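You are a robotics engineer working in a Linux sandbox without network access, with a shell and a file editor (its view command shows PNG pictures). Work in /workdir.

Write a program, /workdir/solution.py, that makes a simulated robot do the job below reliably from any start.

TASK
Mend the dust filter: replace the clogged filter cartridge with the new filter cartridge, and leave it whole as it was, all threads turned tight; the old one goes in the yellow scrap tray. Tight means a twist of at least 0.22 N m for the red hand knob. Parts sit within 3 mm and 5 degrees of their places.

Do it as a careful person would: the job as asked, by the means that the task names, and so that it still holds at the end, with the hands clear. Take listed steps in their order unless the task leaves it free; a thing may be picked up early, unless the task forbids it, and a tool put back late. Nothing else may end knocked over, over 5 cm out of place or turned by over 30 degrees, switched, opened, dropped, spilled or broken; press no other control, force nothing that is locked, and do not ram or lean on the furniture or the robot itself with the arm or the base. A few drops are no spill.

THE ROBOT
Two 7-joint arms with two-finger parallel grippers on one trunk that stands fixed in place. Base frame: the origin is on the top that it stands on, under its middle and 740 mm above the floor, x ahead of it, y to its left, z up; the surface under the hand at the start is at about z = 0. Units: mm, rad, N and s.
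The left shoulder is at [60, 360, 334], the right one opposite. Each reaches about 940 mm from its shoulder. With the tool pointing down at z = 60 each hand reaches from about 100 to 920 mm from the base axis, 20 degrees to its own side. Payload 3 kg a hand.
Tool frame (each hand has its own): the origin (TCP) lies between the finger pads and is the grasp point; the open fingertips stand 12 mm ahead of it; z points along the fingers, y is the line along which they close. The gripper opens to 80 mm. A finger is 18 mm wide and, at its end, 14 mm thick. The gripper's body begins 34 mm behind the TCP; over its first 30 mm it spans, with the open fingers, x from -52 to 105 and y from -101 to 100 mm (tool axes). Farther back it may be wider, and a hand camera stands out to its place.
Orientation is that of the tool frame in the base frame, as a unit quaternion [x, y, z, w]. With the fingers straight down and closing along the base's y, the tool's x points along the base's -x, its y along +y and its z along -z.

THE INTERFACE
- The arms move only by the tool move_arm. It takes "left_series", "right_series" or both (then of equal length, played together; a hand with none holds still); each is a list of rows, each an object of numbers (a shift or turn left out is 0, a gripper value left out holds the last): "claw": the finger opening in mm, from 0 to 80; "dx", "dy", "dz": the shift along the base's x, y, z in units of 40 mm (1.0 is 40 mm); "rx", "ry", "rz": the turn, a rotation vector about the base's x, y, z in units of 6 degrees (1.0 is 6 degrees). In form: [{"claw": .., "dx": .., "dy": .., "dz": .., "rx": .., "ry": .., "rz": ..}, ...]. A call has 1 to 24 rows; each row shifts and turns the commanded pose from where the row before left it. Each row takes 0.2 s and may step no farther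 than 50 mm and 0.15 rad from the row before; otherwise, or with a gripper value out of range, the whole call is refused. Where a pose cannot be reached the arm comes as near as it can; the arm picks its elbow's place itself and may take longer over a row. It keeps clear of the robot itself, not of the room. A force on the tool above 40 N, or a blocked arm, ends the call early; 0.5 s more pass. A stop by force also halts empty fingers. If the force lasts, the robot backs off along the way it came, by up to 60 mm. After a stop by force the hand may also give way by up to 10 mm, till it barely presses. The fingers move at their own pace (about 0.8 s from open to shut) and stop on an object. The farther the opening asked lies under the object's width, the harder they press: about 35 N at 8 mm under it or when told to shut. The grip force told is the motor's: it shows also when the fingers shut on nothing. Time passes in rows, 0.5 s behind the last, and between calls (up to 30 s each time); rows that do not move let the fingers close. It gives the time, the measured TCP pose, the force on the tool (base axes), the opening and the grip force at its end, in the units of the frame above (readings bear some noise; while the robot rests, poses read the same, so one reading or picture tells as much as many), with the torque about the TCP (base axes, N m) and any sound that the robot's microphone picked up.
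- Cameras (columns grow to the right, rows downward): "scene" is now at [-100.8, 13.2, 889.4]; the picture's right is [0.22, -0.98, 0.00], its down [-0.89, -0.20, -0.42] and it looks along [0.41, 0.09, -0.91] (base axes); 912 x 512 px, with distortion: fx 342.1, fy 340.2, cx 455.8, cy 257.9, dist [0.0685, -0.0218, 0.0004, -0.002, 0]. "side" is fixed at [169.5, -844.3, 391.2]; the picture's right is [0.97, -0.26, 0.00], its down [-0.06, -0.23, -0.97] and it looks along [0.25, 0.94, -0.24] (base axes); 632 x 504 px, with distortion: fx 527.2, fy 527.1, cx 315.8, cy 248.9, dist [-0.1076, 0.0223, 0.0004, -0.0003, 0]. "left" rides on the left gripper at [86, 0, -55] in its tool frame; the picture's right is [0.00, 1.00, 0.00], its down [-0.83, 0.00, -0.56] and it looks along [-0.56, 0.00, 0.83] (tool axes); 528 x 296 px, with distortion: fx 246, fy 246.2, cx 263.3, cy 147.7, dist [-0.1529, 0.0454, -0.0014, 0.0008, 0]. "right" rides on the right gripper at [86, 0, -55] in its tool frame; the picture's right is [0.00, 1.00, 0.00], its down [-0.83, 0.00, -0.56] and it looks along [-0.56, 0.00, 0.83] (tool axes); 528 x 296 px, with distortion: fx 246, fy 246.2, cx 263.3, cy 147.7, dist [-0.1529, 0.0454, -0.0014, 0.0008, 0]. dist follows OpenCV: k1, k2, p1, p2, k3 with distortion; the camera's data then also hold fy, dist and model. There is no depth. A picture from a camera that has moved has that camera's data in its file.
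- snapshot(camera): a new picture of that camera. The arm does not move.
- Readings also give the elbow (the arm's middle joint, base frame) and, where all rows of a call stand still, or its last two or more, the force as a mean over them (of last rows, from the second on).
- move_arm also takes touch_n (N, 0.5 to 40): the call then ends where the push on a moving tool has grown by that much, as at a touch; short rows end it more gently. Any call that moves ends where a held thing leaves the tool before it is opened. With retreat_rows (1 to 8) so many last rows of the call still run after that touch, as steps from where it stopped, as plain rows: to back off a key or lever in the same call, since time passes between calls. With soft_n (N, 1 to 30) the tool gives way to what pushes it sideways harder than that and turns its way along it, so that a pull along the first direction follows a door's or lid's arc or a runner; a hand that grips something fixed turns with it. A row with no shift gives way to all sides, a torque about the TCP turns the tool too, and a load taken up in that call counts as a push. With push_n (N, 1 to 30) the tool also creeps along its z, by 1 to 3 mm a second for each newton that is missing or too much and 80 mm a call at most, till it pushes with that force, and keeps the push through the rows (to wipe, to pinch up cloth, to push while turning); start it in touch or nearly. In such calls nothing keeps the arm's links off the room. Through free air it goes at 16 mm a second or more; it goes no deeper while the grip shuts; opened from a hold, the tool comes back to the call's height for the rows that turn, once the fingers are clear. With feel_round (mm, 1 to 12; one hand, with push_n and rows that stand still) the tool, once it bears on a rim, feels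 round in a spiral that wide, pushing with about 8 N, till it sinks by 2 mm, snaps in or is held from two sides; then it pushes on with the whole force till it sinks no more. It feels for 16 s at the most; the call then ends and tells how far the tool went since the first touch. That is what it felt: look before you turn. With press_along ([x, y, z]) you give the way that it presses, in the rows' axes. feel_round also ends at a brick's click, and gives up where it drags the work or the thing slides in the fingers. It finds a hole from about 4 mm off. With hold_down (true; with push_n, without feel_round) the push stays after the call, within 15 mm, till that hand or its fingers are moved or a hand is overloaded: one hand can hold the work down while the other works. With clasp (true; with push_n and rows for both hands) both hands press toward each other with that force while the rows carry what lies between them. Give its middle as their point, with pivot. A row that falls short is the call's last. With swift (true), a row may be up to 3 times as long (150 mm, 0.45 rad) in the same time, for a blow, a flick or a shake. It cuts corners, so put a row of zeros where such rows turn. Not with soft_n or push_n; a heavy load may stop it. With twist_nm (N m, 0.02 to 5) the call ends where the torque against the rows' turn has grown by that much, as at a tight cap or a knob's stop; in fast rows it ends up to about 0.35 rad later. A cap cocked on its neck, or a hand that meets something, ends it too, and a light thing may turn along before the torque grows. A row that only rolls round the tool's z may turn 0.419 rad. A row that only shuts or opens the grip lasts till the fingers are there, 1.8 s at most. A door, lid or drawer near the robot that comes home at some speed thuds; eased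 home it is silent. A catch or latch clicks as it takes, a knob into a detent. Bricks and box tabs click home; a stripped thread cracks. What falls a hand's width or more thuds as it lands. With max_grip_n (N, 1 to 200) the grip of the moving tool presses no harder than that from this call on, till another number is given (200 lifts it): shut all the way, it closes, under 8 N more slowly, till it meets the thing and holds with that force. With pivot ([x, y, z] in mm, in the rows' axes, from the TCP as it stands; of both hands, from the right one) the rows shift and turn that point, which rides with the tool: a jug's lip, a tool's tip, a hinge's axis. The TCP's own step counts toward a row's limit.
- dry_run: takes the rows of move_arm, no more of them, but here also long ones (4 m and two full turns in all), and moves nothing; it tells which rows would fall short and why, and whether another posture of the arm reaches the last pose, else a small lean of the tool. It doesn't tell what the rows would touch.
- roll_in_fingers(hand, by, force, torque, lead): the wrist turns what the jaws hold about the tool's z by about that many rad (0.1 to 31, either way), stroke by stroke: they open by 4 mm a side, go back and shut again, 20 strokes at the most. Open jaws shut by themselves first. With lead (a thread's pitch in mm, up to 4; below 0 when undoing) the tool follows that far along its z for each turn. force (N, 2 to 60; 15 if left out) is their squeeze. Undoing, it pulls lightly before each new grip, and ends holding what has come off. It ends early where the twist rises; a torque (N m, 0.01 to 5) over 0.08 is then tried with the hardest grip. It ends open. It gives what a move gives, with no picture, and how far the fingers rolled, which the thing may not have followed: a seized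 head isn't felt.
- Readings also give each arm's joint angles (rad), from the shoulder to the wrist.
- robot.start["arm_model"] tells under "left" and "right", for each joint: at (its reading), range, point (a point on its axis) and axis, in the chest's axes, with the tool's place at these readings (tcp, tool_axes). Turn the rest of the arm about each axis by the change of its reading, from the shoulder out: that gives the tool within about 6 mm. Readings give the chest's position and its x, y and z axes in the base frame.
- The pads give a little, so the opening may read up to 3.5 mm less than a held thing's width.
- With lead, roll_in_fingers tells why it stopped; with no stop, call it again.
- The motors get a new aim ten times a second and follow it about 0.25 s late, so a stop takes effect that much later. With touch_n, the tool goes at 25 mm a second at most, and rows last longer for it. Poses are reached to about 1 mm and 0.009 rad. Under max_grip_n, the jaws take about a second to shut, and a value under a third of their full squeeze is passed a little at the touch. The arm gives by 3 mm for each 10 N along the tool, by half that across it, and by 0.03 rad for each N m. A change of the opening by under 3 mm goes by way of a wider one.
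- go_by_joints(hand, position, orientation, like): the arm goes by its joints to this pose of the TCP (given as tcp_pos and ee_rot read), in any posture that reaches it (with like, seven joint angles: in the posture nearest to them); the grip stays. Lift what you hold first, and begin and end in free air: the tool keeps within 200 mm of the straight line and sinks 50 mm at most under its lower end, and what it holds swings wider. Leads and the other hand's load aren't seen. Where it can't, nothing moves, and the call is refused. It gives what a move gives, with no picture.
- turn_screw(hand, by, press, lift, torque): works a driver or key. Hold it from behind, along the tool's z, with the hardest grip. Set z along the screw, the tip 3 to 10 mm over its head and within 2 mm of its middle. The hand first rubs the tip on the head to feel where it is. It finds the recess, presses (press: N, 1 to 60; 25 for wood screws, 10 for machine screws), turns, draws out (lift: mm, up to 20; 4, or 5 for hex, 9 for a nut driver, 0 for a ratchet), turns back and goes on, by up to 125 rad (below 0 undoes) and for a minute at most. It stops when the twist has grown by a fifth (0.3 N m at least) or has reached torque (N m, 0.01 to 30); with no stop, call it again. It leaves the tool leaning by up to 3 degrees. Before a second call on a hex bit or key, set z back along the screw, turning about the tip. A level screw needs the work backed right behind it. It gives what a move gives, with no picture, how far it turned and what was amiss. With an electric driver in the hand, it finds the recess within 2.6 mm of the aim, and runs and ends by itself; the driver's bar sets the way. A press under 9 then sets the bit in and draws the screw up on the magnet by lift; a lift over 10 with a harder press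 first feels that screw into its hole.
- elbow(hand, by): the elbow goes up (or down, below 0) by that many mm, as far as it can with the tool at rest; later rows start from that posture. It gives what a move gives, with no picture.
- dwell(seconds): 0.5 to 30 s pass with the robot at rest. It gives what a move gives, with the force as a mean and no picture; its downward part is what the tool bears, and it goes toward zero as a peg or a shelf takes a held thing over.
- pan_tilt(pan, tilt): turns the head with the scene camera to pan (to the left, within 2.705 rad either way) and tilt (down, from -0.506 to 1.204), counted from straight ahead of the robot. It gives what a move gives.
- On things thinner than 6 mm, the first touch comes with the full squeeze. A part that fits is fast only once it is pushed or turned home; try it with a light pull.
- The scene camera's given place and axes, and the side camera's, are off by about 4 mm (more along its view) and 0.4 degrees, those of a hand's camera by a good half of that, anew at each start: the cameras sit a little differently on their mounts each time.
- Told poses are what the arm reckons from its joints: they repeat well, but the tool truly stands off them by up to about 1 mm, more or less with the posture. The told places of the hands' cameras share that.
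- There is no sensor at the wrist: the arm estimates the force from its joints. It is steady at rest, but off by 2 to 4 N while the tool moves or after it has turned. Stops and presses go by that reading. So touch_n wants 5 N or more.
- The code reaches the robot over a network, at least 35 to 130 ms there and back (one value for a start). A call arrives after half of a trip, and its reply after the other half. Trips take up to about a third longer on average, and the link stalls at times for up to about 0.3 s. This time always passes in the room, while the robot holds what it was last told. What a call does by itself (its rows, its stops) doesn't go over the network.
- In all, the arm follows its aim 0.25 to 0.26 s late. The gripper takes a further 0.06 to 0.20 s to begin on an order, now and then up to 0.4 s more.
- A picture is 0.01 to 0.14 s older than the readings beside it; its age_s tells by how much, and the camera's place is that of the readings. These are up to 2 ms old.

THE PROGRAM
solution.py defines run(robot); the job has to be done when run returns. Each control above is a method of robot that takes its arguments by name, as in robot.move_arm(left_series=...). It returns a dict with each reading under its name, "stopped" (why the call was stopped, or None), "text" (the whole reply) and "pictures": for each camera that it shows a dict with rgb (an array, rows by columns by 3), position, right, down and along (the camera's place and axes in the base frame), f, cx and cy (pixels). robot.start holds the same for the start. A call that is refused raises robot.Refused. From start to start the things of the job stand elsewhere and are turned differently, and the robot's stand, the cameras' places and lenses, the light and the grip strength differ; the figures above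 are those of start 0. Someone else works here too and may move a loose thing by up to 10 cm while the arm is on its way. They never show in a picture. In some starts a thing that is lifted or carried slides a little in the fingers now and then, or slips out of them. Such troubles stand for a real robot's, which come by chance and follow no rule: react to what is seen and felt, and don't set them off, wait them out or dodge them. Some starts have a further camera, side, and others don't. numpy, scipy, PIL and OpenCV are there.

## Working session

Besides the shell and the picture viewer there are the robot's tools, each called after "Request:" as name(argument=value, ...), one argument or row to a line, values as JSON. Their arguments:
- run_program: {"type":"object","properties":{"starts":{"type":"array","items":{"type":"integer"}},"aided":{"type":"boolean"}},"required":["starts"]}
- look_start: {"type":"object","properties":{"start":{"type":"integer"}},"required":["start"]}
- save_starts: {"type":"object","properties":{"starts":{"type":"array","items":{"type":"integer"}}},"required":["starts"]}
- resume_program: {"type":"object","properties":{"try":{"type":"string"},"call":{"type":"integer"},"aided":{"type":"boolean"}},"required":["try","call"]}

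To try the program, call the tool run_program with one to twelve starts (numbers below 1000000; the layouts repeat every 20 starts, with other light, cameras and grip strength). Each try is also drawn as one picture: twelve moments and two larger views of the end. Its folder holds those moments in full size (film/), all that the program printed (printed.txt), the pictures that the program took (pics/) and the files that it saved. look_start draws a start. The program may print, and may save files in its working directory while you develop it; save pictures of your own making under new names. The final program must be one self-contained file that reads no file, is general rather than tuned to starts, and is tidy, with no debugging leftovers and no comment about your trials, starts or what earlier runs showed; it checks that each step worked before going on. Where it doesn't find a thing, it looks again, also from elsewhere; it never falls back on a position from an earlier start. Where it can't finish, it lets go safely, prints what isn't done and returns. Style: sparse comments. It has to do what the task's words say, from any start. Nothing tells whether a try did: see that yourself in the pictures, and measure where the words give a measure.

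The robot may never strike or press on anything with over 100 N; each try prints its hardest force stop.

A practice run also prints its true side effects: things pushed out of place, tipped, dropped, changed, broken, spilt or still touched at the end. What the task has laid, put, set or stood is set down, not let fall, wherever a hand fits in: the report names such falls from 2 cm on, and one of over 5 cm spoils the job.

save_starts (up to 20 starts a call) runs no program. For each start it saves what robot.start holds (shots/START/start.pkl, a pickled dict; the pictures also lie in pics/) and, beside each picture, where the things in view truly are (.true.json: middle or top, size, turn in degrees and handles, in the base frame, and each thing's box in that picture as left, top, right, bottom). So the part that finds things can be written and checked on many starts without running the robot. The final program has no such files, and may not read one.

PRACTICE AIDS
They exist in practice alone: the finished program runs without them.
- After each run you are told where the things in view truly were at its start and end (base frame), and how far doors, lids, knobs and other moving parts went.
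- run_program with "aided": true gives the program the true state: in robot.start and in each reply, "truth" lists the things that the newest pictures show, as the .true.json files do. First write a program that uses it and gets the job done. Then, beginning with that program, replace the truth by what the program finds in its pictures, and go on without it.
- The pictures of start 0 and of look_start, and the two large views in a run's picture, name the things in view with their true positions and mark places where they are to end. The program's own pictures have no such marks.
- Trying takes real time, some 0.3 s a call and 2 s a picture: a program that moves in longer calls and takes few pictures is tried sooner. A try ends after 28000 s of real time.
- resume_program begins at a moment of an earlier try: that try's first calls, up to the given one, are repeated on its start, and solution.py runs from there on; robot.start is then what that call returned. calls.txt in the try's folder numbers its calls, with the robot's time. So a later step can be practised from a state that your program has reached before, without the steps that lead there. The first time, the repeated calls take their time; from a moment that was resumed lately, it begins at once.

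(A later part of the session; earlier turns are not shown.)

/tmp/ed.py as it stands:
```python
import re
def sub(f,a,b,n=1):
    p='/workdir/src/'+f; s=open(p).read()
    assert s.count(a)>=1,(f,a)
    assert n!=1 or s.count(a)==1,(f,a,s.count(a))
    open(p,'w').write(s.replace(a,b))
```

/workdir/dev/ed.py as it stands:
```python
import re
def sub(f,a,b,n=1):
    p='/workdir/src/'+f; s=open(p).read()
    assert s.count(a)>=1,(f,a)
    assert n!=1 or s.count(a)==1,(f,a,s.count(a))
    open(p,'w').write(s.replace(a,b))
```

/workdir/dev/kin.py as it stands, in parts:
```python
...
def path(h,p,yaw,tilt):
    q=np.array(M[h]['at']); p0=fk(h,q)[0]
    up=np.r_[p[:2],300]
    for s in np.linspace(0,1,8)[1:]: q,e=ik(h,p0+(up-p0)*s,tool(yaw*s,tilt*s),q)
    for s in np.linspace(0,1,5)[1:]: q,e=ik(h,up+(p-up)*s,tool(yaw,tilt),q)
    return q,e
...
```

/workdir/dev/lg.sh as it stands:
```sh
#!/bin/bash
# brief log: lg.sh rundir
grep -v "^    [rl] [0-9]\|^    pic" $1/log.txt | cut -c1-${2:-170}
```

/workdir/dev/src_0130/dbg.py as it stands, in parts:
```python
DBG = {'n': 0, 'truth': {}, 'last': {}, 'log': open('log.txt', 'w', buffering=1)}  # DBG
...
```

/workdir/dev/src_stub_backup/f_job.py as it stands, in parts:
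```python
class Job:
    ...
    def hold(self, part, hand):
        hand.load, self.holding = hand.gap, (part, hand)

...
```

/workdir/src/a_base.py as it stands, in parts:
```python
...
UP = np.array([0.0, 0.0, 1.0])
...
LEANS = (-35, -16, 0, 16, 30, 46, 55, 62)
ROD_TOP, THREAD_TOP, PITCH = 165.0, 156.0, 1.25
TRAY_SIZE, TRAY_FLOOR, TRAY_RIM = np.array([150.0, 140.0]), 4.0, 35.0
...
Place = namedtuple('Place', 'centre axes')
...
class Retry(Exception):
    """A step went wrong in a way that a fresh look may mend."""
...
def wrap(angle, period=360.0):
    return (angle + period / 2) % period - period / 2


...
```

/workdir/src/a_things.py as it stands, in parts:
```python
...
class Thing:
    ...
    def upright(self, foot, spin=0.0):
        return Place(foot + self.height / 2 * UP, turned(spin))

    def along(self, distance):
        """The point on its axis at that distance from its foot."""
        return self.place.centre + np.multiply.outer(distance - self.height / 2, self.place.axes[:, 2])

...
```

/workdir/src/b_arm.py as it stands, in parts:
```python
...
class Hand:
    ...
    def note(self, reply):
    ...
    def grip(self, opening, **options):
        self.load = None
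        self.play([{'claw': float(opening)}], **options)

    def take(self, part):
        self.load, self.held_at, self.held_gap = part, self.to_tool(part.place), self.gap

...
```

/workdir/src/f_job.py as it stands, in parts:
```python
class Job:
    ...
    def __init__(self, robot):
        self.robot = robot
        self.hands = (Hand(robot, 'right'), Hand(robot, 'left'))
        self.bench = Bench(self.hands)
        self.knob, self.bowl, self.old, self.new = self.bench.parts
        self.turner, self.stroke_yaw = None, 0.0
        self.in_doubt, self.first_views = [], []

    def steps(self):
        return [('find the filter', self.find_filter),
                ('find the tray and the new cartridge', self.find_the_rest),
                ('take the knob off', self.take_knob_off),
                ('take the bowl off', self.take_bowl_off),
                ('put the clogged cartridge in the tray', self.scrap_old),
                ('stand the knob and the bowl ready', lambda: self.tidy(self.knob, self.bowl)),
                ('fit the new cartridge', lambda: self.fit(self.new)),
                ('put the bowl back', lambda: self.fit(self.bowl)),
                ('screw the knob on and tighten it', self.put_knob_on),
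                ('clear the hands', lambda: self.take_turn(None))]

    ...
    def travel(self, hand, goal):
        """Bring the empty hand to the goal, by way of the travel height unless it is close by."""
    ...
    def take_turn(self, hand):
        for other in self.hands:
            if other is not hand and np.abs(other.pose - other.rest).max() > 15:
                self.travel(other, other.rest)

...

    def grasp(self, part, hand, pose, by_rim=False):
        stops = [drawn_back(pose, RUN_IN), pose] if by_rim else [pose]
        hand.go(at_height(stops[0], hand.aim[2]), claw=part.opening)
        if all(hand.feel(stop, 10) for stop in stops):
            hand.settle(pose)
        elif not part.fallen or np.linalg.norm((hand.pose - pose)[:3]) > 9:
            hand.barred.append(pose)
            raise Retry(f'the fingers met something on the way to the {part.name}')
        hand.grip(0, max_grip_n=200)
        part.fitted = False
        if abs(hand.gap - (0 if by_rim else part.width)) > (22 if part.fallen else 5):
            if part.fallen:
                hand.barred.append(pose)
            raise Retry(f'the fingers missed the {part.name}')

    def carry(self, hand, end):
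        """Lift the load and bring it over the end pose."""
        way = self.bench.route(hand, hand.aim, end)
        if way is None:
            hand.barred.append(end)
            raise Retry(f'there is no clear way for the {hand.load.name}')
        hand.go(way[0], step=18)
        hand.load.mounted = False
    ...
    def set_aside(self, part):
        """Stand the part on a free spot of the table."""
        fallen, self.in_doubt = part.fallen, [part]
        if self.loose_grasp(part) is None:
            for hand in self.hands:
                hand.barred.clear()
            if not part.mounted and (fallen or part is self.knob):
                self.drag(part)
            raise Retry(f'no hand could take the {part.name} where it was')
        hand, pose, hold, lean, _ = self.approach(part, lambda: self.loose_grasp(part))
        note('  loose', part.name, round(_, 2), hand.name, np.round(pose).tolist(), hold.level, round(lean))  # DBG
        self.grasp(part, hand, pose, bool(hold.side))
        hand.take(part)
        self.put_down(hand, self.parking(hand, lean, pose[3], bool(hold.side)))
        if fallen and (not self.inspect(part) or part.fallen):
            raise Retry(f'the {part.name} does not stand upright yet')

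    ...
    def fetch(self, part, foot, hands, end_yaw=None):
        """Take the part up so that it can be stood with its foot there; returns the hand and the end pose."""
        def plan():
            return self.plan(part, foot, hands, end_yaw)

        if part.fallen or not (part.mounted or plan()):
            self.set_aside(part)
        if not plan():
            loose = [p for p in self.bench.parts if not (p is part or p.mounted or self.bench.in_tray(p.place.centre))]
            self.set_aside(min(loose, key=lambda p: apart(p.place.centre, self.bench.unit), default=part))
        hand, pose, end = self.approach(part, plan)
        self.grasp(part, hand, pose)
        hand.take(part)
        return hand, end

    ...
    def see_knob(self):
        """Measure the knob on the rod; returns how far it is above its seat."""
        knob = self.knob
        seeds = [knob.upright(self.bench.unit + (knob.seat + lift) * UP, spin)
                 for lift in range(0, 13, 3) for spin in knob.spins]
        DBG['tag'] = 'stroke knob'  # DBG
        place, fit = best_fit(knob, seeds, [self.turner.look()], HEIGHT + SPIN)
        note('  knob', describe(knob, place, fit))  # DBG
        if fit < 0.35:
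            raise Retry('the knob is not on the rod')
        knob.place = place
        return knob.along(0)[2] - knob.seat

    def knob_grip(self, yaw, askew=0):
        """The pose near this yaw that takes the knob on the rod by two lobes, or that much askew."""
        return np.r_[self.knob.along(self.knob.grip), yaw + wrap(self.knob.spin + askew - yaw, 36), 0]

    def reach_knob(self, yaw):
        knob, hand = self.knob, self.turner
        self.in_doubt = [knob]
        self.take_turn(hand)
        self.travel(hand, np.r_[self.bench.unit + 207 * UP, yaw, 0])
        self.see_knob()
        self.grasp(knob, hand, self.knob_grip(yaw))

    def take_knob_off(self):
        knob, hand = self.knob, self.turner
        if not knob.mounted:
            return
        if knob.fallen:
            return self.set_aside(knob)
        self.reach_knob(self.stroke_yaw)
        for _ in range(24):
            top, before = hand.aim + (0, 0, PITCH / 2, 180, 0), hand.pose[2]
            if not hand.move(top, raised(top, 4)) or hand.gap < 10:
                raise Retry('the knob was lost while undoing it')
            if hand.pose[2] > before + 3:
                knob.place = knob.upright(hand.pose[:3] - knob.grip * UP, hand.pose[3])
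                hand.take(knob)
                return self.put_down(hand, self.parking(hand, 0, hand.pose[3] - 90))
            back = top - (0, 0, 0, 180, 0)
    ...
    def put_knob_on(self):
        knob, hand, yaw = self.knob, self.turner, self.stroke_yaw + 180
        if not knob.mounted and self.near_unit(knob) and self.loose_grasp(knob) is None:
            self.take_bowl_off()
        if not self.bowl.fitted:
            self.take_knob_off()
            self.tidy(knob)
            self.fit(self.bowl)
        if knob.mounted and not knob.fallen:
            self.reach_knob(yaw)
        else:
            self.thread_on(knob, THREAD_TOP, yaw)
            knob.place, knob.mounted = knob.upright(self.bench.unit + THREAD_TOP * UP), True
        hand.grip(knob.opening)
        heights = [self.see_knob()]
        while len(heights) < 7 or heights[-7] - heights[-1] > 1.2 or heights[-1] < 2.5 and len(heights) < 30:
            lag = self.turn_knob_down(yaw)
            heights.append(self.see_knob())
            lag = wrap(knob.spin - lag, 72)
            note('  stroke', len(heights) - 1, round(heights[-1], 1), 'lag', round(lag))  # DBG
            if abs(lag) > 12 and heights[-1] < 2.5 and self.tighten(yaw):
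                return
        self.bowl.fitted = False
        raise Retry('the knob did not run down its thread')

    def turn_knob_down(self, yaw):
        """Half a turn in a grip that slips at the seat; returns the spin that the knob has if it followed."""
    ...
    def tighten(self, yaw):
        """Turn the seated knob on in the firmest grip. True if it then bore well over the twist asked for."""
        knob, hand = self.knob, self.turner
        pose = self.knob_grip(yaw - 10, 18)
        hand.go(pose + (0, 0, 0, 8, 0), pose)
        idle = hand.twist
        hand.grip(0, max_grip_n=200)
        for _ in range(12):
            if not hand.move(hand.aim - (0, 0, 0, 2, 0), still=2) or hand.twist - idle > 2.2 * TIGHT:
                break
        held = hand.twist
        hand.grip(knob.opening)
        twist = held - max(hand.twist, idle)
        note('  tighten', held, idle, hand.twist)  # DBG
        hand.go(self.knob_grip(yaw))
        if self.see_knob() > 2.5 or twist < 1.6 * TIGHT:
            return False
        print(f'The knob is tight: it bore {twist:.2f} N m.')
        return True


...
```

```bash
cd /workdir && dev/lg.sh runs/026_start15 150 | grep -v "calib\|pinpoint\|plan\|stroke" | tail -70; grep -B8 -A1 "RETRY the right hand did not" runs/026_start9/log.txt | cut -c1-260
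```

```text
  stance knob [283.7, 287.6, 19.0] slant 89 spin -149 fit 0.56 ERR [-1.3, 0.6, -1.0] tilt 90 dspin 13
  askew knob [284.8, 287.1, 22.9] slant 88 spin -150 fit 0.70 ERR [-0.2, 0.1, 2.9] tilt 90 dspin 12
STEP take the bowl off 156.9
  locate bowl [327.9, 12.7, 94.0] slant 0 spin 6 fit 0.46 ERR [0.9, 0.7, 0.0] tilt 0 dspin 24
  loose bowl 1.0 right [327.0, 13.0, 148.0, -72.0, 30.0] 108 30
  parking bowl 1.35 [167.0, 72.0, 108.0, -14.0, 30.0]
INJECT drop bowl [311.  22. 295. -66.  30.] [327.  12.   0.]
RETRY the bowl slipped out of the fingers (injected) 181.6 164.9
  sighted bowl [532.3, -137.8, 54.0] slant 0 spin 21 fit 0.16 ERR [214.3, -163.8, -66.0] tilt 24 dspin -25
  stance bowl [534.3, -133.4, 54.0] slant 0 spin 15 fit 0.04 ERR [216.3, -159.4, -66.0] tilt 24 dspin -31
  askew bowl [533.4, -134.9, 60.3] slant 2 spin 15 fit 0.06 ERR [215.4, -160.9, -59.7] tilt 24 dspin -31
  sighted bowl [0.7, -621.2, 40.0] slant 89 spin 0 fit 0.14 ERR [-317.3, -647.2, -80.0] tilt 24 dspin 25
  stance bowl [2.1, -613.8, 40.0] slant 89 spin -6 fit 0.02 ERR [-315.9, -639.8, -80.0] tilt 24 dspin 18
  askew bowl [2.7, -614.3, 39.6] slant 95 spin 107 fit 0.02 ERR [-315.3, -640.3, -80.4] tilt 24 dspin -11
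  sighted bowl [312.7, 26.2, 110.0] slant 0 spin -9 fit 0.12 ERR [-5.3, 0.2, -10.0] tilt 24 dspin 15
  stance bowl [308.1, 40.9, 110.0] slant 0 spin -25 fit 0.22 ERR [-9.9, 14.9, -10.0] tilt 24 dspin 0
  askew bowl [319.4, 25.7, 120.5] slant 26 spin -68 fit 0.43 ERR [1.4, -0.3, 0.5] tilt 24 dspin 28
  locate bowl [319.2, 25.3, 120.5] slant 26 spin -68 fit 0.44 ERR [1.2, -0.7, 0.5] tilt 24 dspin 28
  loose bowl 0.93 right [305.0, 45.0, 173.0, -54.0, 16.0] 108 42
  parking bowl 1.19 [167.0, 72.0, 111.0, -34.0, 42.0]
  down bowl 0.2
  stance bowl [164.5, 73.6, 54.0] slant 0 spin 18 fit 0.58 ERR [0.5, 0.6, 0.0] tilt 0 dspin 22
  askew bowl [164.7, 74.0, 53.1] slant 0 spin 39 fit 0.58 ERR [0.7, 1.0, -0.9] tilt 0 dspin -28
STEP put the clogged cartridge in the tray 271.0
  locate clogged cartridge [325.8, 10.7, 77.5] slant 0 spin -3 fit 0.70 ERR [-1.2, -2.3, 0.0] tilt 0 dspin 15
INJECT drop clogged cartridge [380. 310. 251. -99.  55.] [327.  12.   0.]
RETRY the clogged cartridge slipped out of the fingers (injected) 281.6 300.9
  sighted tray [381.8, 312.0, 17.5] slant 0 spin 120 fit 0.55 ERR [2.8, 4.0, 0.0] tilt 0 dspin 35
  sighted clogged cartridge [380.0, 317.2, 37.5] slant 0 spin 25 fit 0.27 ERR [3.0, 4.2, -4.0] tilt 0 dspin -31
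  stance clogged cartridge [377.3, 312.0, 37.5] slant 0 spin 57 fit 0.58 ERR [0.3, -1.0, -4.0] tilt 0 dspin 0
  askew clogged cartridge [377.5, 312.2, 37.1] slant 0 spin 68 fit 0.59 ERR [0.5, -0.8, -4.4] tilt 0 dspin 11
  locate clogged cartridge [376.3, 310.9, 37.5] slant 0 spin 63 fit 0.71 ERR [-0.7, -2.1, -4.0] tilt 0 dspin 6
  down clogged cartridge -4.1
  locate clogged cartridge [381.6, 311.3, 41.5] slant 0 spin 62 fit 0.84 ERR [-0.4, -2.7, 0.0] tilt 0 dspin 5
  tray [379.5, 308.9, 17.5] slant 0 spin 120 fit 0.56 ERR [0.5, 0.9, 0.0] tilt 0 dspin 35
STEP stand the knob and the bowl ready 344.3
  drag knob left 1.12 [285. 287.  57. -90.  40.] [-22. -40.   0.   0.   0.]
RETRY no hand could take the knob where it was 316.4 361.5
  sighted knob [295.8, 267.3, 12.0] slant 0 spin 8 fit 0.62 ERR [1.2, 3.4, 0.0] tilt 0 dspin 0
  stance knob [293.8, 264.1, 12.0] slant 0 spin 9 fit 0.64 ERR [-0.7, 0.2, 0.0] tilt 0 dspin 0
  askew knob [295.2, 263.0, 16.7] slant 1 spin 9 fit 0.80 ERR [0.6, -0.9, 4.7] tilt 0 dspin 0
STEP fit the new cartridge 389.3
  locate new cartridge [322.2, -314.9, 37.5] slant 0 spin -23 fit 0.86 ERR [0.2, 0.1, 0.0] tilt 0 dspin 19
  load new cartridge [321.8, -315.4, 35.7] slant 0 spin -23 fit 0.82 ERR [-0.2, -0.4, -1.8] tilt 0 dspin 19 [-1.2 -0.3  1.5]
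  load new cartridge [326.6, 12.1, 222.8] slant 0 spin -28 fit 0.81 ERR [-0.4, 0.1, -1.7] tilt 0 dspin 18 [-1.3 -0.6  1.4]
  seat new cartridge 0.1
  seated new cartridge [326.8, 12.0, 77.5] slant 0 spin 0 fit 0.74 ERR [-0.2, -0.0, 0.0] tilt 0 dspin -29
STEP put the bowl back 423.7
  locate bowl [164.3, 73.3, 54.0] slant 0 spin 19 fit 0.66 ERR [0.3, 0.3, 0.0] tilt 0 dspin 23
  load bowl [164.0, 73.1, 55.3] slant 0 spin 19 fit 0.61 ERR [-0.0, 0.1, 1.3] tilt 0 dspin 23 [ 1.1 -0.1 -0.8]
INJECT drop bowl [189.  68. 295.  -4.  30.] [327.  12.   0.]
RETRY the bowl slipped out of the fingers (injected) 442.7 397.8
  sighted bowl [167.9, 74.6, 54.0] slant 0 spin 34 fit 0.34 ERR [-0.1, 1.6, 0.0] tilt 0 dspin -33
  stance bowl [168.5, 73.2, 54.0] slant 0 spin 67 fit 0.58 ERR [0.5, 0.2, 0.0] tilt 0 dspin 0
  askew bowl [168.6, 73.9, 53.2] slant 0 spin 67 fit 0.59 ERR [0.6, 0.9, -0.8] tilt 0 dspin 0
  locate bowl [168.2, 73.1, 54.0] slant 0 spin 98 fit 0.65 ERR [0.2, 0.1, 0.0] tilt 0 dspin 30
  load bowl [168.1, 73.0, 55.1] slant 0 spin 98 fit 0.60 ERR [0.1, 0.0, 1.1] tilt 0 dspin 30 [ 0.9 -0.1 -0.8]
  load bowl [327.3, 11.6, 241.6] slant 0 spin 97 fit 0.62 ERR [0.3, 0.6, 0.6] tilt 0 dspin 31 [ 0.4 -0.2 -0.5]
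  seat bowl -0.5
  seated bowl [327.9, 12.2, 94.0] slant 0 spin 0 fit 0.66 ERR [0.9, 0.2, 0.0] tilt 0 dspin 6
STEP screw the knob on and tighten it 495.9
  drag knob left 2.68 [295. 263.  41.  -4.  20.] [-24. -38.   0.   0.   0.]
RETRY no hand could take the knob where it was 504.2 516.4
  sighted knob [273.4, 230.8, 12.0] slant 0 spin 8 fit 0.63 ERR [0.9, 2.9, 0.0] tilt 0 dspin 0
  stance knob [271.1, 227.7, 12.0] slant 0 spin 80 fit 0.69 ERR [-1.4, -0.2, 0.0] tilt 0 dspin 0
  askew knob [272.7, 227.1, 16.3] slant 0 spin 81 fit 0.88 ERR [0.1, -0.8, 4.3] tilt 0 dspin 0
  locate knob [272.2, 223.2, 16.3] slant 0 spin 80 fit 0.72 ERR [-0.3, -4.7, 4.3] tilt 0 dspin 0
  loose knob 0.26 right [272.0, 223.0, 20.0, 80.0, -16.0] 16 -16
  parking knob 0.77 [227.0, 192.0, 17.0, 103.0, -16.0]
  down knob 3.9
    r 248.9 [75.1, 69.1, 67.2, 3.7, 46.4] e [0.4, 0.2, 0.9, -0.1, 0.4] F [-2.1, -1.1, 1.0] T -0.4 g 80.1 q [1.2, 0.4, 0.1, 2.4, 0.9, 1.0, 0.4]   
    pic 24 right approach knob
  locate knob [58.1, 65.3, 16.3] slant 48 spin 161 fit 0.93 ERR [-0.9, 0.3, 0.8] tilt 47 dspin 7
  pinpoint knob [58.1, 65.3, 16.3] slant 48 spin 161 fit 0.93 ERR [-0.9, 0.3, 0.8] tilt 47 dspin 7
  loose knob -2.89 right [57.0, 68.0, 19.0, 4.0, 46.0] 16 45
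    r 250.5 [57.9, 67.5, 67.0, 4.0, 46.3] e [0.9, -0.6, 0.7, -0.3, 0.3] F [-0.7, -0.8, -1.9] T -0.43 g 63.0 q [1.2, 0.4, 0.1, 2.4, 1.0, 0.9, 0.4]   
    r 251.9 [57.9, 67.5, 53.8, 4.0, 46.3] e [0.9, -0.6, 34.9, -0.3, 0.3] F [-0.6, -1.5, 2.6] T 0.14 g 63.0 q [1.2, 0.4, 0.1, 2.4, 1.0, 0.9, 0.4] {'touch_n': 10}  ["right hand out of reach, approached as far as the arm can: row 2 (row 2: the arm would meet the 
    r 252.7 [57.8, 67.4, 53.8, 4.0, 46.3] e [1.3, -1.0, 52.3, -0.3, 0.3] F [-0.5, -1.3, 2.5] T 0.14 g 63.0 q [1.2, 0.4, 0.1, 2.4, 1.0, 0.9, 0.4]   ["right hand out of reach, approached as far as the arm can: row 1 (row 1: the arm would meet the robot's body; s
RETRY the right hand did not get through 252.7 226.5
    r 253.7 [57.8, 67.4, 53.8, 4.0, 46.3] e [0.0, 0.0, 0.0, 0.0, 0.0] F [-0.6, -1.5, 2.8] T 0.11 g 80.1 q [1.2, 0.4, 0.1, 2.4, 1.0, 0.9, 0.4] {'max_grip_n': 200}  
```

```bash
cd /workdir && cat > /tmp/e2.py <<'EOF'
import sys; sys.path.insert(0,'dev')
from ed import sub
sub('f_job.py', """        self.turner, self.stroke_yaw = None, 0.0
""", """        self.turner, self.stroke_yaw, self.knob_error = None, 0.0, 0.0
""")
sub('f_job.py', """                ('take the knob off', self.take_knob_off),
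""", """                ('gauge the seated knob', self.gauge_knob),
                ('take the knob off', self.take_knob_off),
""")
sub('f_job.py', """        knob.place = place
        return knob.along(0)[2] - knob.seat
""", """        knob.place = Place(place.centre - self.knob_error * UP, place.axes)
        return knob.along(0)[2] - knob.seat
""")
sub('f_job.py', """    def reach_knob(self, yaw):
        knob, hand = self.knob, self.turner
        self.in_doubt = [knob]
        self.take_turn(hand)
        self.travel(hand, np.r_[self.bench.unit + 207 * UP, yaw, 0])
        self.see_knob()
        self.grasp(knob, hand, self.knob_grip(yaw))

    def take_knob_off(self):
        knob, hand = self.knob, self.turner
        if not knob.mounted:
            return
        if knob.fallen:
            return self.set_aside(knob)
        self.reach_knob(self.stroke_yaw)
""", """    def reach_knob(self, yaw):
        \"\"\"Bring the open fingers down round the knob on the rod.\"\"\"
        self.in_doubt = [self.knob]
        self.take_turn(self.turner)
        self.travel(self.turner, np.r_[self.bench.unit + 207 * UP, yaw, 0])
        self.see_knob()
        self.reach(self.knob, self.turner, self.knob_grip(yaw))

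    def gauge_knob(self):
        \"\"\"Learn how far off the seated knob's height seems, from where it will be tightened.\"\"\"
        self.reach_knob(self.stroke_yaw + 180)
        self.knob_error += self.see_knob()
        note('  gauge', round(self.knob_error, 1))  # DBG

    def take_knob_off(self):
        knob, hand = self.knob, self.turner
        if not knob.mounted:
            return
        if knob.fallen:
            return self.set_aside(knob)
        self.reach_knob(self.stroke_yaw)
        self.close_on(knob, hand)
""")
sub('f_job.py', """    def grasp(self, part, hand, pose, by_rim=False):
        stops =""", """    def reach(self, part, hand, pose, by_rim=False):
        stops =""")
sub('f_job.py', """            raise Retry(f'the fingers met something on the way to the {part.name}')
        hand.grip(0, max_grip_n=200)
        part.fitted = False
        if abs(hand.gap - (0 if by_rim else part.width)) > (22 if part.fallen else 5):
            if part.fallen:
                hand.barred.append(pose)
            raise Retry(f'the fingers missed the {part.name}')
""", """            raise Retry(f'the fingers met something on the way to the {part.name}')

    def close_on(self, part, hand, by_rim=False):
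        hand.grip(0, max_grip_n=200)
        part.fitted = False
        if abs(hand.gap - (0 if by_rim else part.width)) > (22 if part.fallen else 5):
            if part.fallen:
                hand.barred.append(hand.pose)
            raise Retry(f'the fingers missed the {part.name}')

    def grasp(self, part, hand, pose, by_rim=False):
        self.reach(part, hand, pose, by_rim)
        self.close_on(part, hand, by_rim)
        hand.take(part)
""")
sub('f_job.py', """        self.grasp(part, hand, pose, bool(hold.side))
        hand.take(part)
""", """        self.grasp(part, hand, pose, bool(hold.side))
""")
sub('f_job.py', """        self.grasp(part, hand, pose)
        hand.take(part)
""", """        self.grasp(part, hand, pose)
""")
sub('f_job.py', """            knob.place, knob.mounted = knob.upright(self.bench.unit + THREAD_TOP * UP), True
        hand.grip(knob.opening)
        heights = [self.see_knob()]
        while len(heights) < 7 or heights[-7] - heights[-1] > 1.2 or heights[-1] < 2.5 and len(heights) < 30:
            lag = self.turn_knob_down(yaw)
            heights.append(self.see_knob())
            lag = wrap(knob.spin - lag, 72)
            note('  stroke', len(heights) - 1, round(heights[-1], 1), 'lag', round(lag))  # DBG
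            if abs(lag) > 12 and heights[-1] < 2.5 and self.tighten(yaw):
                return
""", """            knob.place, knob.mounted = knob.upright(self.bench.unit + THREAD_TOP * UP), True
            hand.grip(knob.opening)
        heights = [self.see_knob()]
        for stroke in range(30):
            spin = self.turn_knob_down(yaw)
            heights.append(self.see_knob())
            seated, stuck = heights[-1] < SEATED, abs(wrap(knob.spin - spin, 72)) > 12
            note('  stroke', stroke + 1, round(heights[-1], 1), 'lag', round(wrap(knob.spin - spin, 72)))  # DBG
            if seated and stuck and self.tighten(yaw):
                return
            if not seated and stroke >= 5 and heights[-7] - heights[-1] < PITCH:
                break
""")
sub('f_job.py', "if self.see_knob() > 2.5 or twist", "if self.see_knob() > SEATED or twist")
sub('a_base.py', "ROD_TOP, THREAD_TOP, PITCH = 165.0, 156.0, 1.25", "ROD_TOP, THREAD_TOP, PITCH, SEATED = 165.0, 156.0, 1.25, 2.5")
EOF
python3 /tmp/e2.py && python3 dev/build.py dev && python3 -c "import solution" && grep -n "def travel" -A20 src/f_job.py | head -5
```

```text
70:    def travel(self, hand, goal):
71-        """Bring the empty hand to the goal, by way of the travel height unless it is close by."""
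72-        bench, change = self.bench, np.abs(goal - hand.pose)
73-        level = max(goal[2], hand.aim[2])
74-        line = np.linspace(at_height(hand.aim, level), at_height(goal, level), 8)
```

Request:
run_program(
  starts=[60,62],
  aided=true,
)

```text
start 60: the program ran to its end; ended at 501 s after 306 calls; force stops 0; side effects: none; picture: runs/028_start60/film.png
truly, at the start (base frame, mm): new filter cartridge middle [254.0, -293.0, 38.0], turned -88.0 degrees; filter bowl middle [327.0, 12.0, 94.0], turned -90.0 degrees; red hand knob middle [327.0, 11.0, 160.0], turned -90.0 degrees; clogged filter cartridge middle [327.0, 12.0, 78.0], turned -90.0 degrees; tray top [316.0, 268.0, 4.0], turned -107.0 degrees; leaflet middle [608.0, -29.0, 133.0], turned -91.0 degrees; yellow scrap tray middle [316.0, 268.0, 18.0], turned -107.0 degrees
truly, at the end (base frame, mm): new filter cartridge middle [327.0, 12.0, 78.0], turned -92.0 degrees; filter bowl middle [327.0, 13.0, 94.0], turned -39.0 degrees; red hand knob middle [326.0, 11.0, 160.0], turned -137.0 degrees; clogged filter cartridge middle [316.0, 269.0, 42.0], turned -74.0 degrees; tray top [316.0, 268.0, 4.0], turned -107.0 degrees; yellow scrap tray middle [316.0, 268.0, 18.0], turned -107.0 degrees
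Trying again: the bowl slipped out of the fingers.
The knob is tight: it bore 0.60 N m.
The filter is mended.
501.4

start 62: the program ran to its end; ended at 436 s after 255 calls; force stops 0; side effects: none; picture: runs/028_start62/film.png
truly, at the start (base frame, mm): new filter cartridge middle [199.0, -266.0, 38.0], turned 57.0 degrees; filter bowl middle [227.0, -38.0, 94.0], turned -90.0 degrees; red hand knob middle [227.0, -39.0, 160.0], turned -90.0 degrees; clogged filter cartridge middle [227.0, -38.0, 78.0], turned -90.0 degrees; tray top [282.0, 290.0, 4.0], turned -51.0 degrees; leaflet middle [487.0, -158.0, 133.0], turned -87.0 degrees
truly, at the end (base frame, mm): new filter cartridge middle [227.0, -38.0, 78.0], turned 55.0 degrees; filter bowl middle [228.0, -38.0, 94.0], turned -38.0 degrees; red hand knob middle [226.0, -39.0, 160.0], turned -124.0 degrees; clogged filter cartridge middle [281.0, 291.0, 42.0], turned -70.0 degrees; tray top [282.0, 290.0, 4.0], turned -51.0 degrees; yellow scrap tray middle [282.0, 290.0, 18.0], turned -51.0 degrees; leaflet middle [487.0, -158.0, 133.0], turned -87.0 degrees
The knob is tight: it bore 0.43 N m.
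The filter is mended.
435.6
```

```bash
cd /workdir && for s in 60 62; do dev/lg.sh runs/028_start$s 120 | grep "gauge\|stroke\|tighten\|RETRY" | tr '\n' ';' | cut -c1-700; echo; grep -c "hardest press" runs/028_start$s/log.txt; done; grep -c inject solution.py; grep -n "^CHANCE" solution.py
```

```text
STEP gauge the seated knob 32.1;  gauge 3.0;RETRY the bowl slipped out of the fingers 250.6 206.6;STEP screw the knob on and tighten it 306.2;  stroke 1 7.2 lag -3;  stroke 2 6.0 lag 3;  stroke 3 5.4 lag -3;  stroke 4 4.8 lag 2;  stroke 5 4.7 lag -3;  stroke 6 3.7 lag 4;  stroke 7 3.2 lag -5;  stroke 8 2.7 lag 4;  stroke 9 1.8 lag -4;  stroke 10 1.1 lag 3;  stroke 11 0.9 lag -4;  stroke 12 -0.3 lag 6;  stroke 13 0.3 lag 15;  tighten 0.3 -0.02 -0.04;  stroke 14 0.0 lag -5;  stroke 15 0.2 lag -14;  tighten 0.65 0.04 0.05;

0
STEP gauge the seated knob 30.7;  gauge -0.3;STEP screw the knob on and tighten it 272.5;  stroke 1 7.4 lag 1;  stroke 2 6.7 lag -2;  stroke 3 6.4 lag 0;  stroke 4 5.5 lag -3;  stroke 5 4.9 lag 5;  stroke 6 4.1 lag -4;  stroke 7 3.8 lag 3;  stroke 8 2.7 lag -3;  stroke 9 2.3 lag 5;  stroke 10 1.7 lag -4;  stroke 11 0.9 lag 2;  stroke 12 0.7 lag 0;  stroke 13 0.4 lag -16;  tighten 0.29 -0.22 -0.14;

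0
2
```

Request:
run_program(
  starts=[63,64,65,66,67,68,69,70,71,72,73,74],
  aided=true,
)

```text
start 63: the program ran to its end; ended at 493 s after 277 calls; force stops 0; side effects: none; picture: runs/029_start63/film.png
truly, at the start (base frame, mm): new filter cartridge middle [193.0, -229.0, 38.0], turned 124.0 degrees; filter bowl middle [277.0, -88.0, 94.0], turned -90.0 degrees; red hand knob middle [277.0, -89.0, 160.0], turned -90.0 degrees; clogged filter cartridge middle [277.0, -88.0, 78.0], turned -90.0 degrees; tray top [139.0, 177.0, 4.0], turned -52.0 degrees; leaflet middle [531.0, -177.0, 133.0], turned -95.0 degrees
truly, at the end (base frame, mm): new filter cartridge middle [277.0, -88.0, 78.0], turned 141.0 degrees; filter bowl middle [277.0, -87.0, 94.0], turned -49.0 degrees; red hand knob middle [278.0, -87.0, 160.0], turned 54.0 degrees; clogged filter cartridge middle [134.0, 177.0, 42.0], turned -150.0 degrees; tray top [139.0, 178.0, 4.0], turned -52.0 degrees; leaflet middle [531.0, -177.0, 133.0], turned -95.0 degrees
Trying again: the knob is not on the rod.
The knob is tight: it bore 0.42 N m.
The filter is mended.
492.8

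start 64: the program ran to its end; ended at 437 s after 244 calls; force stops 0; side effects: none; picture: runs/029_start64/film.png
truly, at the start (base frame, mm): new filter cartridge middle [247.0, -203.0, 38.0], turned 90.0 degrees; filter bowl middle [277.0, 12.0, 94.0], turned -90.0 degrees; red hand knob middle [277.0, 11.0, 160.0], turned -90.0 degrees; clogged filter cartridge middle [277.0, 12.0, 78.0], turned -90.0 degrees; tray top [127.0, 155.0, 4.0], turned -95.0 degrees; leaflet middle [550.0, 112.0, 133.0], turned -93.0 degrees
truly, at the end (base frame, mm): new filter cartridge middle [278.0, 12.0, 78.0], turned 90.0 degrees; filter bowl middle [277.0, 13.0, 94.0], turned 3.0 degrees; red hand knob middle [276.0, 12.0, 160.0], turned -167.0 degrees; clogged filter cartridge middle [132.0, 157.0, 42.0], turned -113.0 degrees; tray top [127.0, 155.0, 4.0], turned -95.0 degrees
The knob is tight: it bore 0.47 N m.
The filter is mended.
436.5

start 65: the program ran to its end; ended at 480 s after 268 calls; force stops 0; side effects: none; picture: runs/029_start65/film.png
truly, at the start (base frame, mm): new filter cartridge middle [208.0, -281.0, 38.0], turned 143.0 degrees; filter bowl middle [327.0, -88.0, 94.0], turned -90.0 degrees; red hand knob middle [327.0, -89.0, 160.0], turned -90.0 degrees; clogged filter cartridge middle [327.0, -88.0, 78.0], turned -90.0 degrees; tray top [249.0, 175.0, 4.0], turned -118.0 degrees; leaflet middle [577.0, -199.0, 133.0], turned -91.0 degrees
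truly, at the end (base frame, mm): new filter cartridge middle [327.0, -88.0, 78.0], turned 172.0 degrees; filter bowl middle [327.0, -88.0, 94.0], turned -26.0 degrees; red hand knob middle [327.0, -89.0, 160.0], turned -104.0 degrees; clogged filter cartridge middle [252.0, 175.0, 42.0], turned -115.0 degrees; tray top [249.0, 175.0, 4.0], turned -118.0 degrees; leaflet middle [577.0, -199.0, 133.0], turned -91.0 degrees; yellow scrap tray middle [249.0, 175.0, 18.0], turned -118.0 degrees
Trying again: the fingers missed the knob.
The knob is tight: it bore 0.46 N m.
The filter is mended.
479.9

start 66: the program ran to its end; ended at 408 s after 234 calls; force stops 0; side effects: none; picture: runs/029_start66/film.png
truly, at the start (base frame, mm): new filter cartridge middle [243.0, -328.0, 38.0], turned -129.0 degrees; filter bowl middle [277.0, -38.0, 94.0], turned -90.0 degrees; red hand knob middle [277.0, -39.0, 160.0], turned -90.0 degrees; clogged filter cartridge middle [277.0, -38.0, 78.0], turned -90.0 degrees; leaflet middle [552.0, -62.0, 133.0], turned -91.0 degrees
truly, at the end (base frame, mm): new filter cartridge middle [277.0, -38.0, 78.0], turned -132.0 degrees; filter bowl middle [277.0, -38.0, 94.0], turned -37.0 degrees; red hand knob middle [276.0, -38.0, 160.0], turned 165.0 degrees; clogged filter cartridge middle [294.0, 246.0, 42.0], turned -94.0 degrees; tray top [292.0, 247.0, 4.0], turned -88.0 degrees; yellow scrap tray middle [292.0, 247.0, 18.0], turned -88.0 degrees
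The knob is tight: it bore 0.49 N m.
The filter is mended.
407.5

start 67: the program ran to its end; ended at 514 s after 295 calls; force stops 0; side effects: none; picture: runs/029_start67/film.png
truly, at the start (base frame, mm): new filter cartridge middle [314.0, -463.0, 38.0], turned -164.0 degrees; filter bowl middle [327.0, -88.0, 94.0], turned -90.0 degrees; red hand knob middle [327.0, -89.0, 160.0], turned -90.0 degrees; clogged filter cartridge middle [327.0, -88.0, 78.0], turned -90.0 degrees; tray top [238.0, 159.0, 4.0], turned -67.0 degrees; leaflet middle [596.0, -63.0, 133.0], turned -87.0 degrees
truly, at the end (base frame, mm): new filter cartridge middle [328.0, -88.0, 78.0], turned -156.0 degrees; filter bowl middle [328.0, -88.0, 94.0], turned 5.0 degrees; red hand knob middle [722.0, -328.0, 12.0], turned 39.0 degrees; clogged filter cartridge middle [240.0, 159.0, 42.0], turned -99.0 degrees; tray top [238.0, 159.0, 4.0], turned -67.0 degrees
Trying again: the bowl slipped out of the fingers.
Trying again: the fingers missed the bowl.
Trying again: the knob slipped out of the fingers.
Trying again: the knob slipped out of the fingers.
Stopped: no hand gets at the knob. Not done: screw the knob on and tighten it; clear the hands.

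start 68: the program ran to its end; ended at 609 s after 379 calls; force stops 0; side effects: none; picture: runs/029_start68/film.png
truly, at the start (base frame, mm): new filter cartridge middle [190.0, -194.0, 38.0], turned 104.0 degrees; filter bowl middle [327.0, 112.0, 94.0], turned -90.0 degrees; red hand knob middle [327.0, 111.0, 160.0], turned -90.0 degrees; clogged filter cartridge middle [327.0, 112.0, 78.0], turned -90.0 degrees; tray top [329.0, 418.0, 4.0], turned -68.0 degrees; leaflet middle [607.0, 169.0, 133.0], turned -89.0 degrees; yellow scrap tray middle [329.0, 418.0, 18.0], turned -68.0 degrees
truly, at the end (base frame, mm): new filter cartridge middle [327.0, 112.0, 78.0], turned 44.0 degrees; filter bowl middle [328.0, 112.0, 94.0], turned -59.0 degrees; red hand knob middle [326.0, 111.0, 160.0], turned -124.0 degrees; clogged filter cartridge middle [333.0, 430.0, 42.0], turned 130.0 degrees; tray top [327.0, 424.0, 4.0], turned -68.0 degrees; yellow scrap tray middle [327.0, 424.0, 18.0], turned -68.0 degrees
Trying again: the clogged cartridge slipped out of the fingers.
Trying again: the clogged cartridge slipped out of the fingers.
Trying again: the new cartridge slid in the fingers.
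The knob is tight: it bore 0.63 N m.
The filter is mended.
609.1

start 69: the program ran to its end; ended at 426 s after 239 calls; force stops 0; side effects: none; picture: runs/029_start69/film.png
truly, at the start (base frame, mm): new filter cartridge middle [337.0, -219.0, 38.0], turned -62.0 degrees; filter bowl middle [327.0, 12.0, 94.0], turned -90.0 degrees; red hand knob middle [327.0, 11.0, 160.0], turned -90.0 degrees; clogged filter cartridge middle [327.0, 12.0, 78.0], turned -90.0 degrees; tray top [219.0, 235.0, 4.0], turned -128.0 degrees; leaflet middle [588.0, -43.0, 133.0], turned -98.0 degrees
truly, at the end (base frame, mm): new filter cartridge middle [327.0, 12.0, 78.0], turned -54.0 degrees; filter bowl middle [327.0, 13.0, 94.0], turned 47.0 degrees; red hand knob middle [326.0, 11.0, 160.0], turned -131.0 degrees; clogged filter cartridge middle [220.0, 236.0, 42.0], turned -86.0 degrees; tray top [219.0, 235.0, 4.0], turned -128.0 degrees; yellow scrap tray middle [219.0, 235.0, 18.0], turned -128.0 degrees
The knob is tight: it bore 0.38 N m.
The filter is mended.
425.7

start 70: the program ran to its end; ended at 702 s after 438 calls; force stops 0; side effects: none; picture: runs/029_start70/film.png
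truly, at the start (base frame, mm): new filter cartridge middle [97.0, -99.0, 38.0], turned 117.0 degrees; filter bowl middle [227.0, -38.0, 94.0], turned -90.0 degrees; red hand knob middle [227.0, -39.0, 160.0], turned -90.0 degrees; clogged filter cartridge middle [227.0, -38.0, 78.0], turned -90.0 degrees; tray top [296.0, 261.0, 4.0], turned -75.0 degrees; leaflet middle [495.0, -80.0, 133.0], turned -89.0 degrees; yellow scrap tray middle [296.0, 261.0, 18.0], turned -75.0 degrees
truly, at the end (base frame, mm): new filter cartridge middle [227.0, -38.0, 78.0], turned 156.0 degrees; filter bowl middle [227.0, -38.0, 94.0], turned 37.0 degrees; red hand knob middle [226.0, -38.0, 160.0], turned -162.0 degrees; clogged filter cartridge middle [298.0, 259.0, 42.0], turned -45.0 degrees; tray top [296.0, 261.0, 4.0], turned -75.0 degrees; yellow scrap tray middle [296.0, 261.0, 18.0], turned -75.0 degrees
Trying again: the bowl slipped out of the fingers.
Trying again: the new cartridge slipped out of the fingers.
Trying again: the new cartridge slipped out of the fingers.
Trying again: the bowl slipped out of the fingers.
Trying again: the bowl is not as it was left.
Trying again: the bowl slid in the fingers.
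The knob is tight: it bore 0.53 N m.
The filter is mended.
702.3

start 71: the program ran to its end; ended at 468 s after 271 calls; force stops 0; side effects: none; picture: runs/029_start71/film.png
truly, at the start (base frame, mm): new filter cartridge middle [257.0, -353.0, 38.0], turned -157.0 degrees; filter bowl middle [327.0, -38.0, 94.0], turned -90.0 degrees; red hand knob middle [327.0, -39.0, 160.0], turned -90.0 degrees; clogged filter cartridge middle [327.0, -38.0, 78.0], turned -90.0 degrees; tray top [362.0, 263.0, 4.0], turned -121.0 degrees; leaflet middle [600.0, 9.0, 133.0], turned -91.0 degrees
truly, at the end (base frame, mm): new filter cartridge middle [327.0, -38.0, 78.0], turned -154.0 degrees; filter bowl middle [327.0, -39.0, 94.0], turned 14.0 degrees; red hand knob middle [327.0, -37.0, 160.0], turned 79.0 degrees; clogged filter cartridge middle [369.0, 266.0, 42.0], turned -91.0 degrees; tray top [362.0, 263.0, 4.0], turned -121.0 degrees; yellow scrap tray middle [362.0, 263.0, 18.0], turned -121.0 degrees
Trying again: the knob is not as it was left.
The knob is tight: it bore 0.56 N m.
The filter is mended.
468.2

start 72: the program ran to its end; ended at 485 s after 292 calls; force stops 0; side effects: none; picture: runs/029_start72/film.png
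truly, at the start (base frame, mm): new filter cartridge middle [43.0, -160.0, 38.0], turned 171.0 degrees; filter bowl middle [327.0, -88.0, 94.0], turned -90.0 degrees; red hand knob middle [327.0, -89.0, 160.0], turned -90.0 degrees; clogged filter cartridge middle [327.0, -88.0, 78.0], turned -90.0 degrees; tray top [246.0, 157.0, 4.0], turned -60.0 degrees; leaflet middle [583.0, -216.0, 133.0], turned -94.0 degrees
truly, at the end (base frame, mm): new filter cartridge middle [327.0, -87.0, 78.0], turned -120.0 degrees; filter bowl middle [326.0, -89.0, 94.0], turned -68.0 degrees; red hand knob middle [327.0, -87.0, 160.0], turned 85.0 degrees; clogged filter cartridge middle [247.0, 158.0, 42.0], turned -89.0 degrees; tray top [246.0, 157.0, 4.0], turned -60.0 degrees; leaflet middle [583.0, -216.0, 133.0], turned -94.0 degrees
Trying again: the new cartridge slid in the fingers.
The knob is tight: it bore 0.37 N m.
The filter is mended.
484.7

start 73: the program ran to its end; ended at 390 s after 207 calls; force stops 0; side effects: none; picture: runs/029_start73/film.png
truly, at the start (base frame, mm): new filter cartridge middle [265.0, -215.0, 38.0], turned 87.0 degrees; filter bowl middle [327.0, -88.0, 94.0], turned -90.0 degrees; red hand knob middle [327.0, -89.0, 160.0], turned -90.0 degrees; clogged filter cartridge middle [327.0, -88.0, 78.0], turned -90.0 degrees; tray top [232.0, 179.0, 4.0], turned -83.0 degrees; leaflet middle [614.0, -76.0, 133.0], turned -89.0 degrees
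truly, at the end (base frame, mm): new filter cartridge middle [327.0, -88.0, 78.0], turned 107.0 degrees; filter bowl middle [699.0, -428.0, 40.0], turned -175.0 degrees; red hand knob middle [207.0, 11.0, 12.0], turned -139.0 degrees; clogged filter cartridge middle [233.0, 177.0, 42.0], turned -113.0 degrees; tray top [232.0, 179.0, 4.0], turned -83.0 degrees
Trying again: the bowl slipped out of the fingers.
Stopped: no hand gets at the bowl. Not done: put the bowl back; screw the knob on and tighten it; clear the hands.

start 74: the program ran to its end; ended at 516 s after 297 calls; force stops 0; side effects: none; picture: runs/029_start74/film.png
truly, at the start (base frame, mm): new filter cartridge middle [129.0, -172.0, 38.0], turned -140.0 degrees; filter bowl middle [277.0, -88.0, 94.0], turned -90.0 degrees; red hand knob middle [277.0, -89.0, 160.0], turned -90.0 degrees; clogged filter cartridge middle [277.0, -88.0, 78.0], turned -90.0 degrees; tray top [134.0, 102.0, 4.0], turned -86.0 degrees; leaflet middle [549.0, -112.0, 133.0], turned -89.0 degrees
truly, at the end (base frame, mm): new filter cartridge middle [278.0, -88.0, 78.0], turned -128.0 degrees; filter bowl middle [277.0, -87.0, 94.0], turned -47.0 degrees; red hand knob middle [276.0, -89.0, 160.0], turned -133.0 degrees; clogged filter cartridge middle [134.0, 105.0, 42.0], turned -111.0 degrees; tray top [134.0, 102.0, 4.0], turned -86.0 degrees
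Trying again: the bowl slipped out of the fingers.
Trying again: the bowl slipped out of the fingers.
The knob is tight: it bore 0.50 N m.
The filter is mended.
515.5
```

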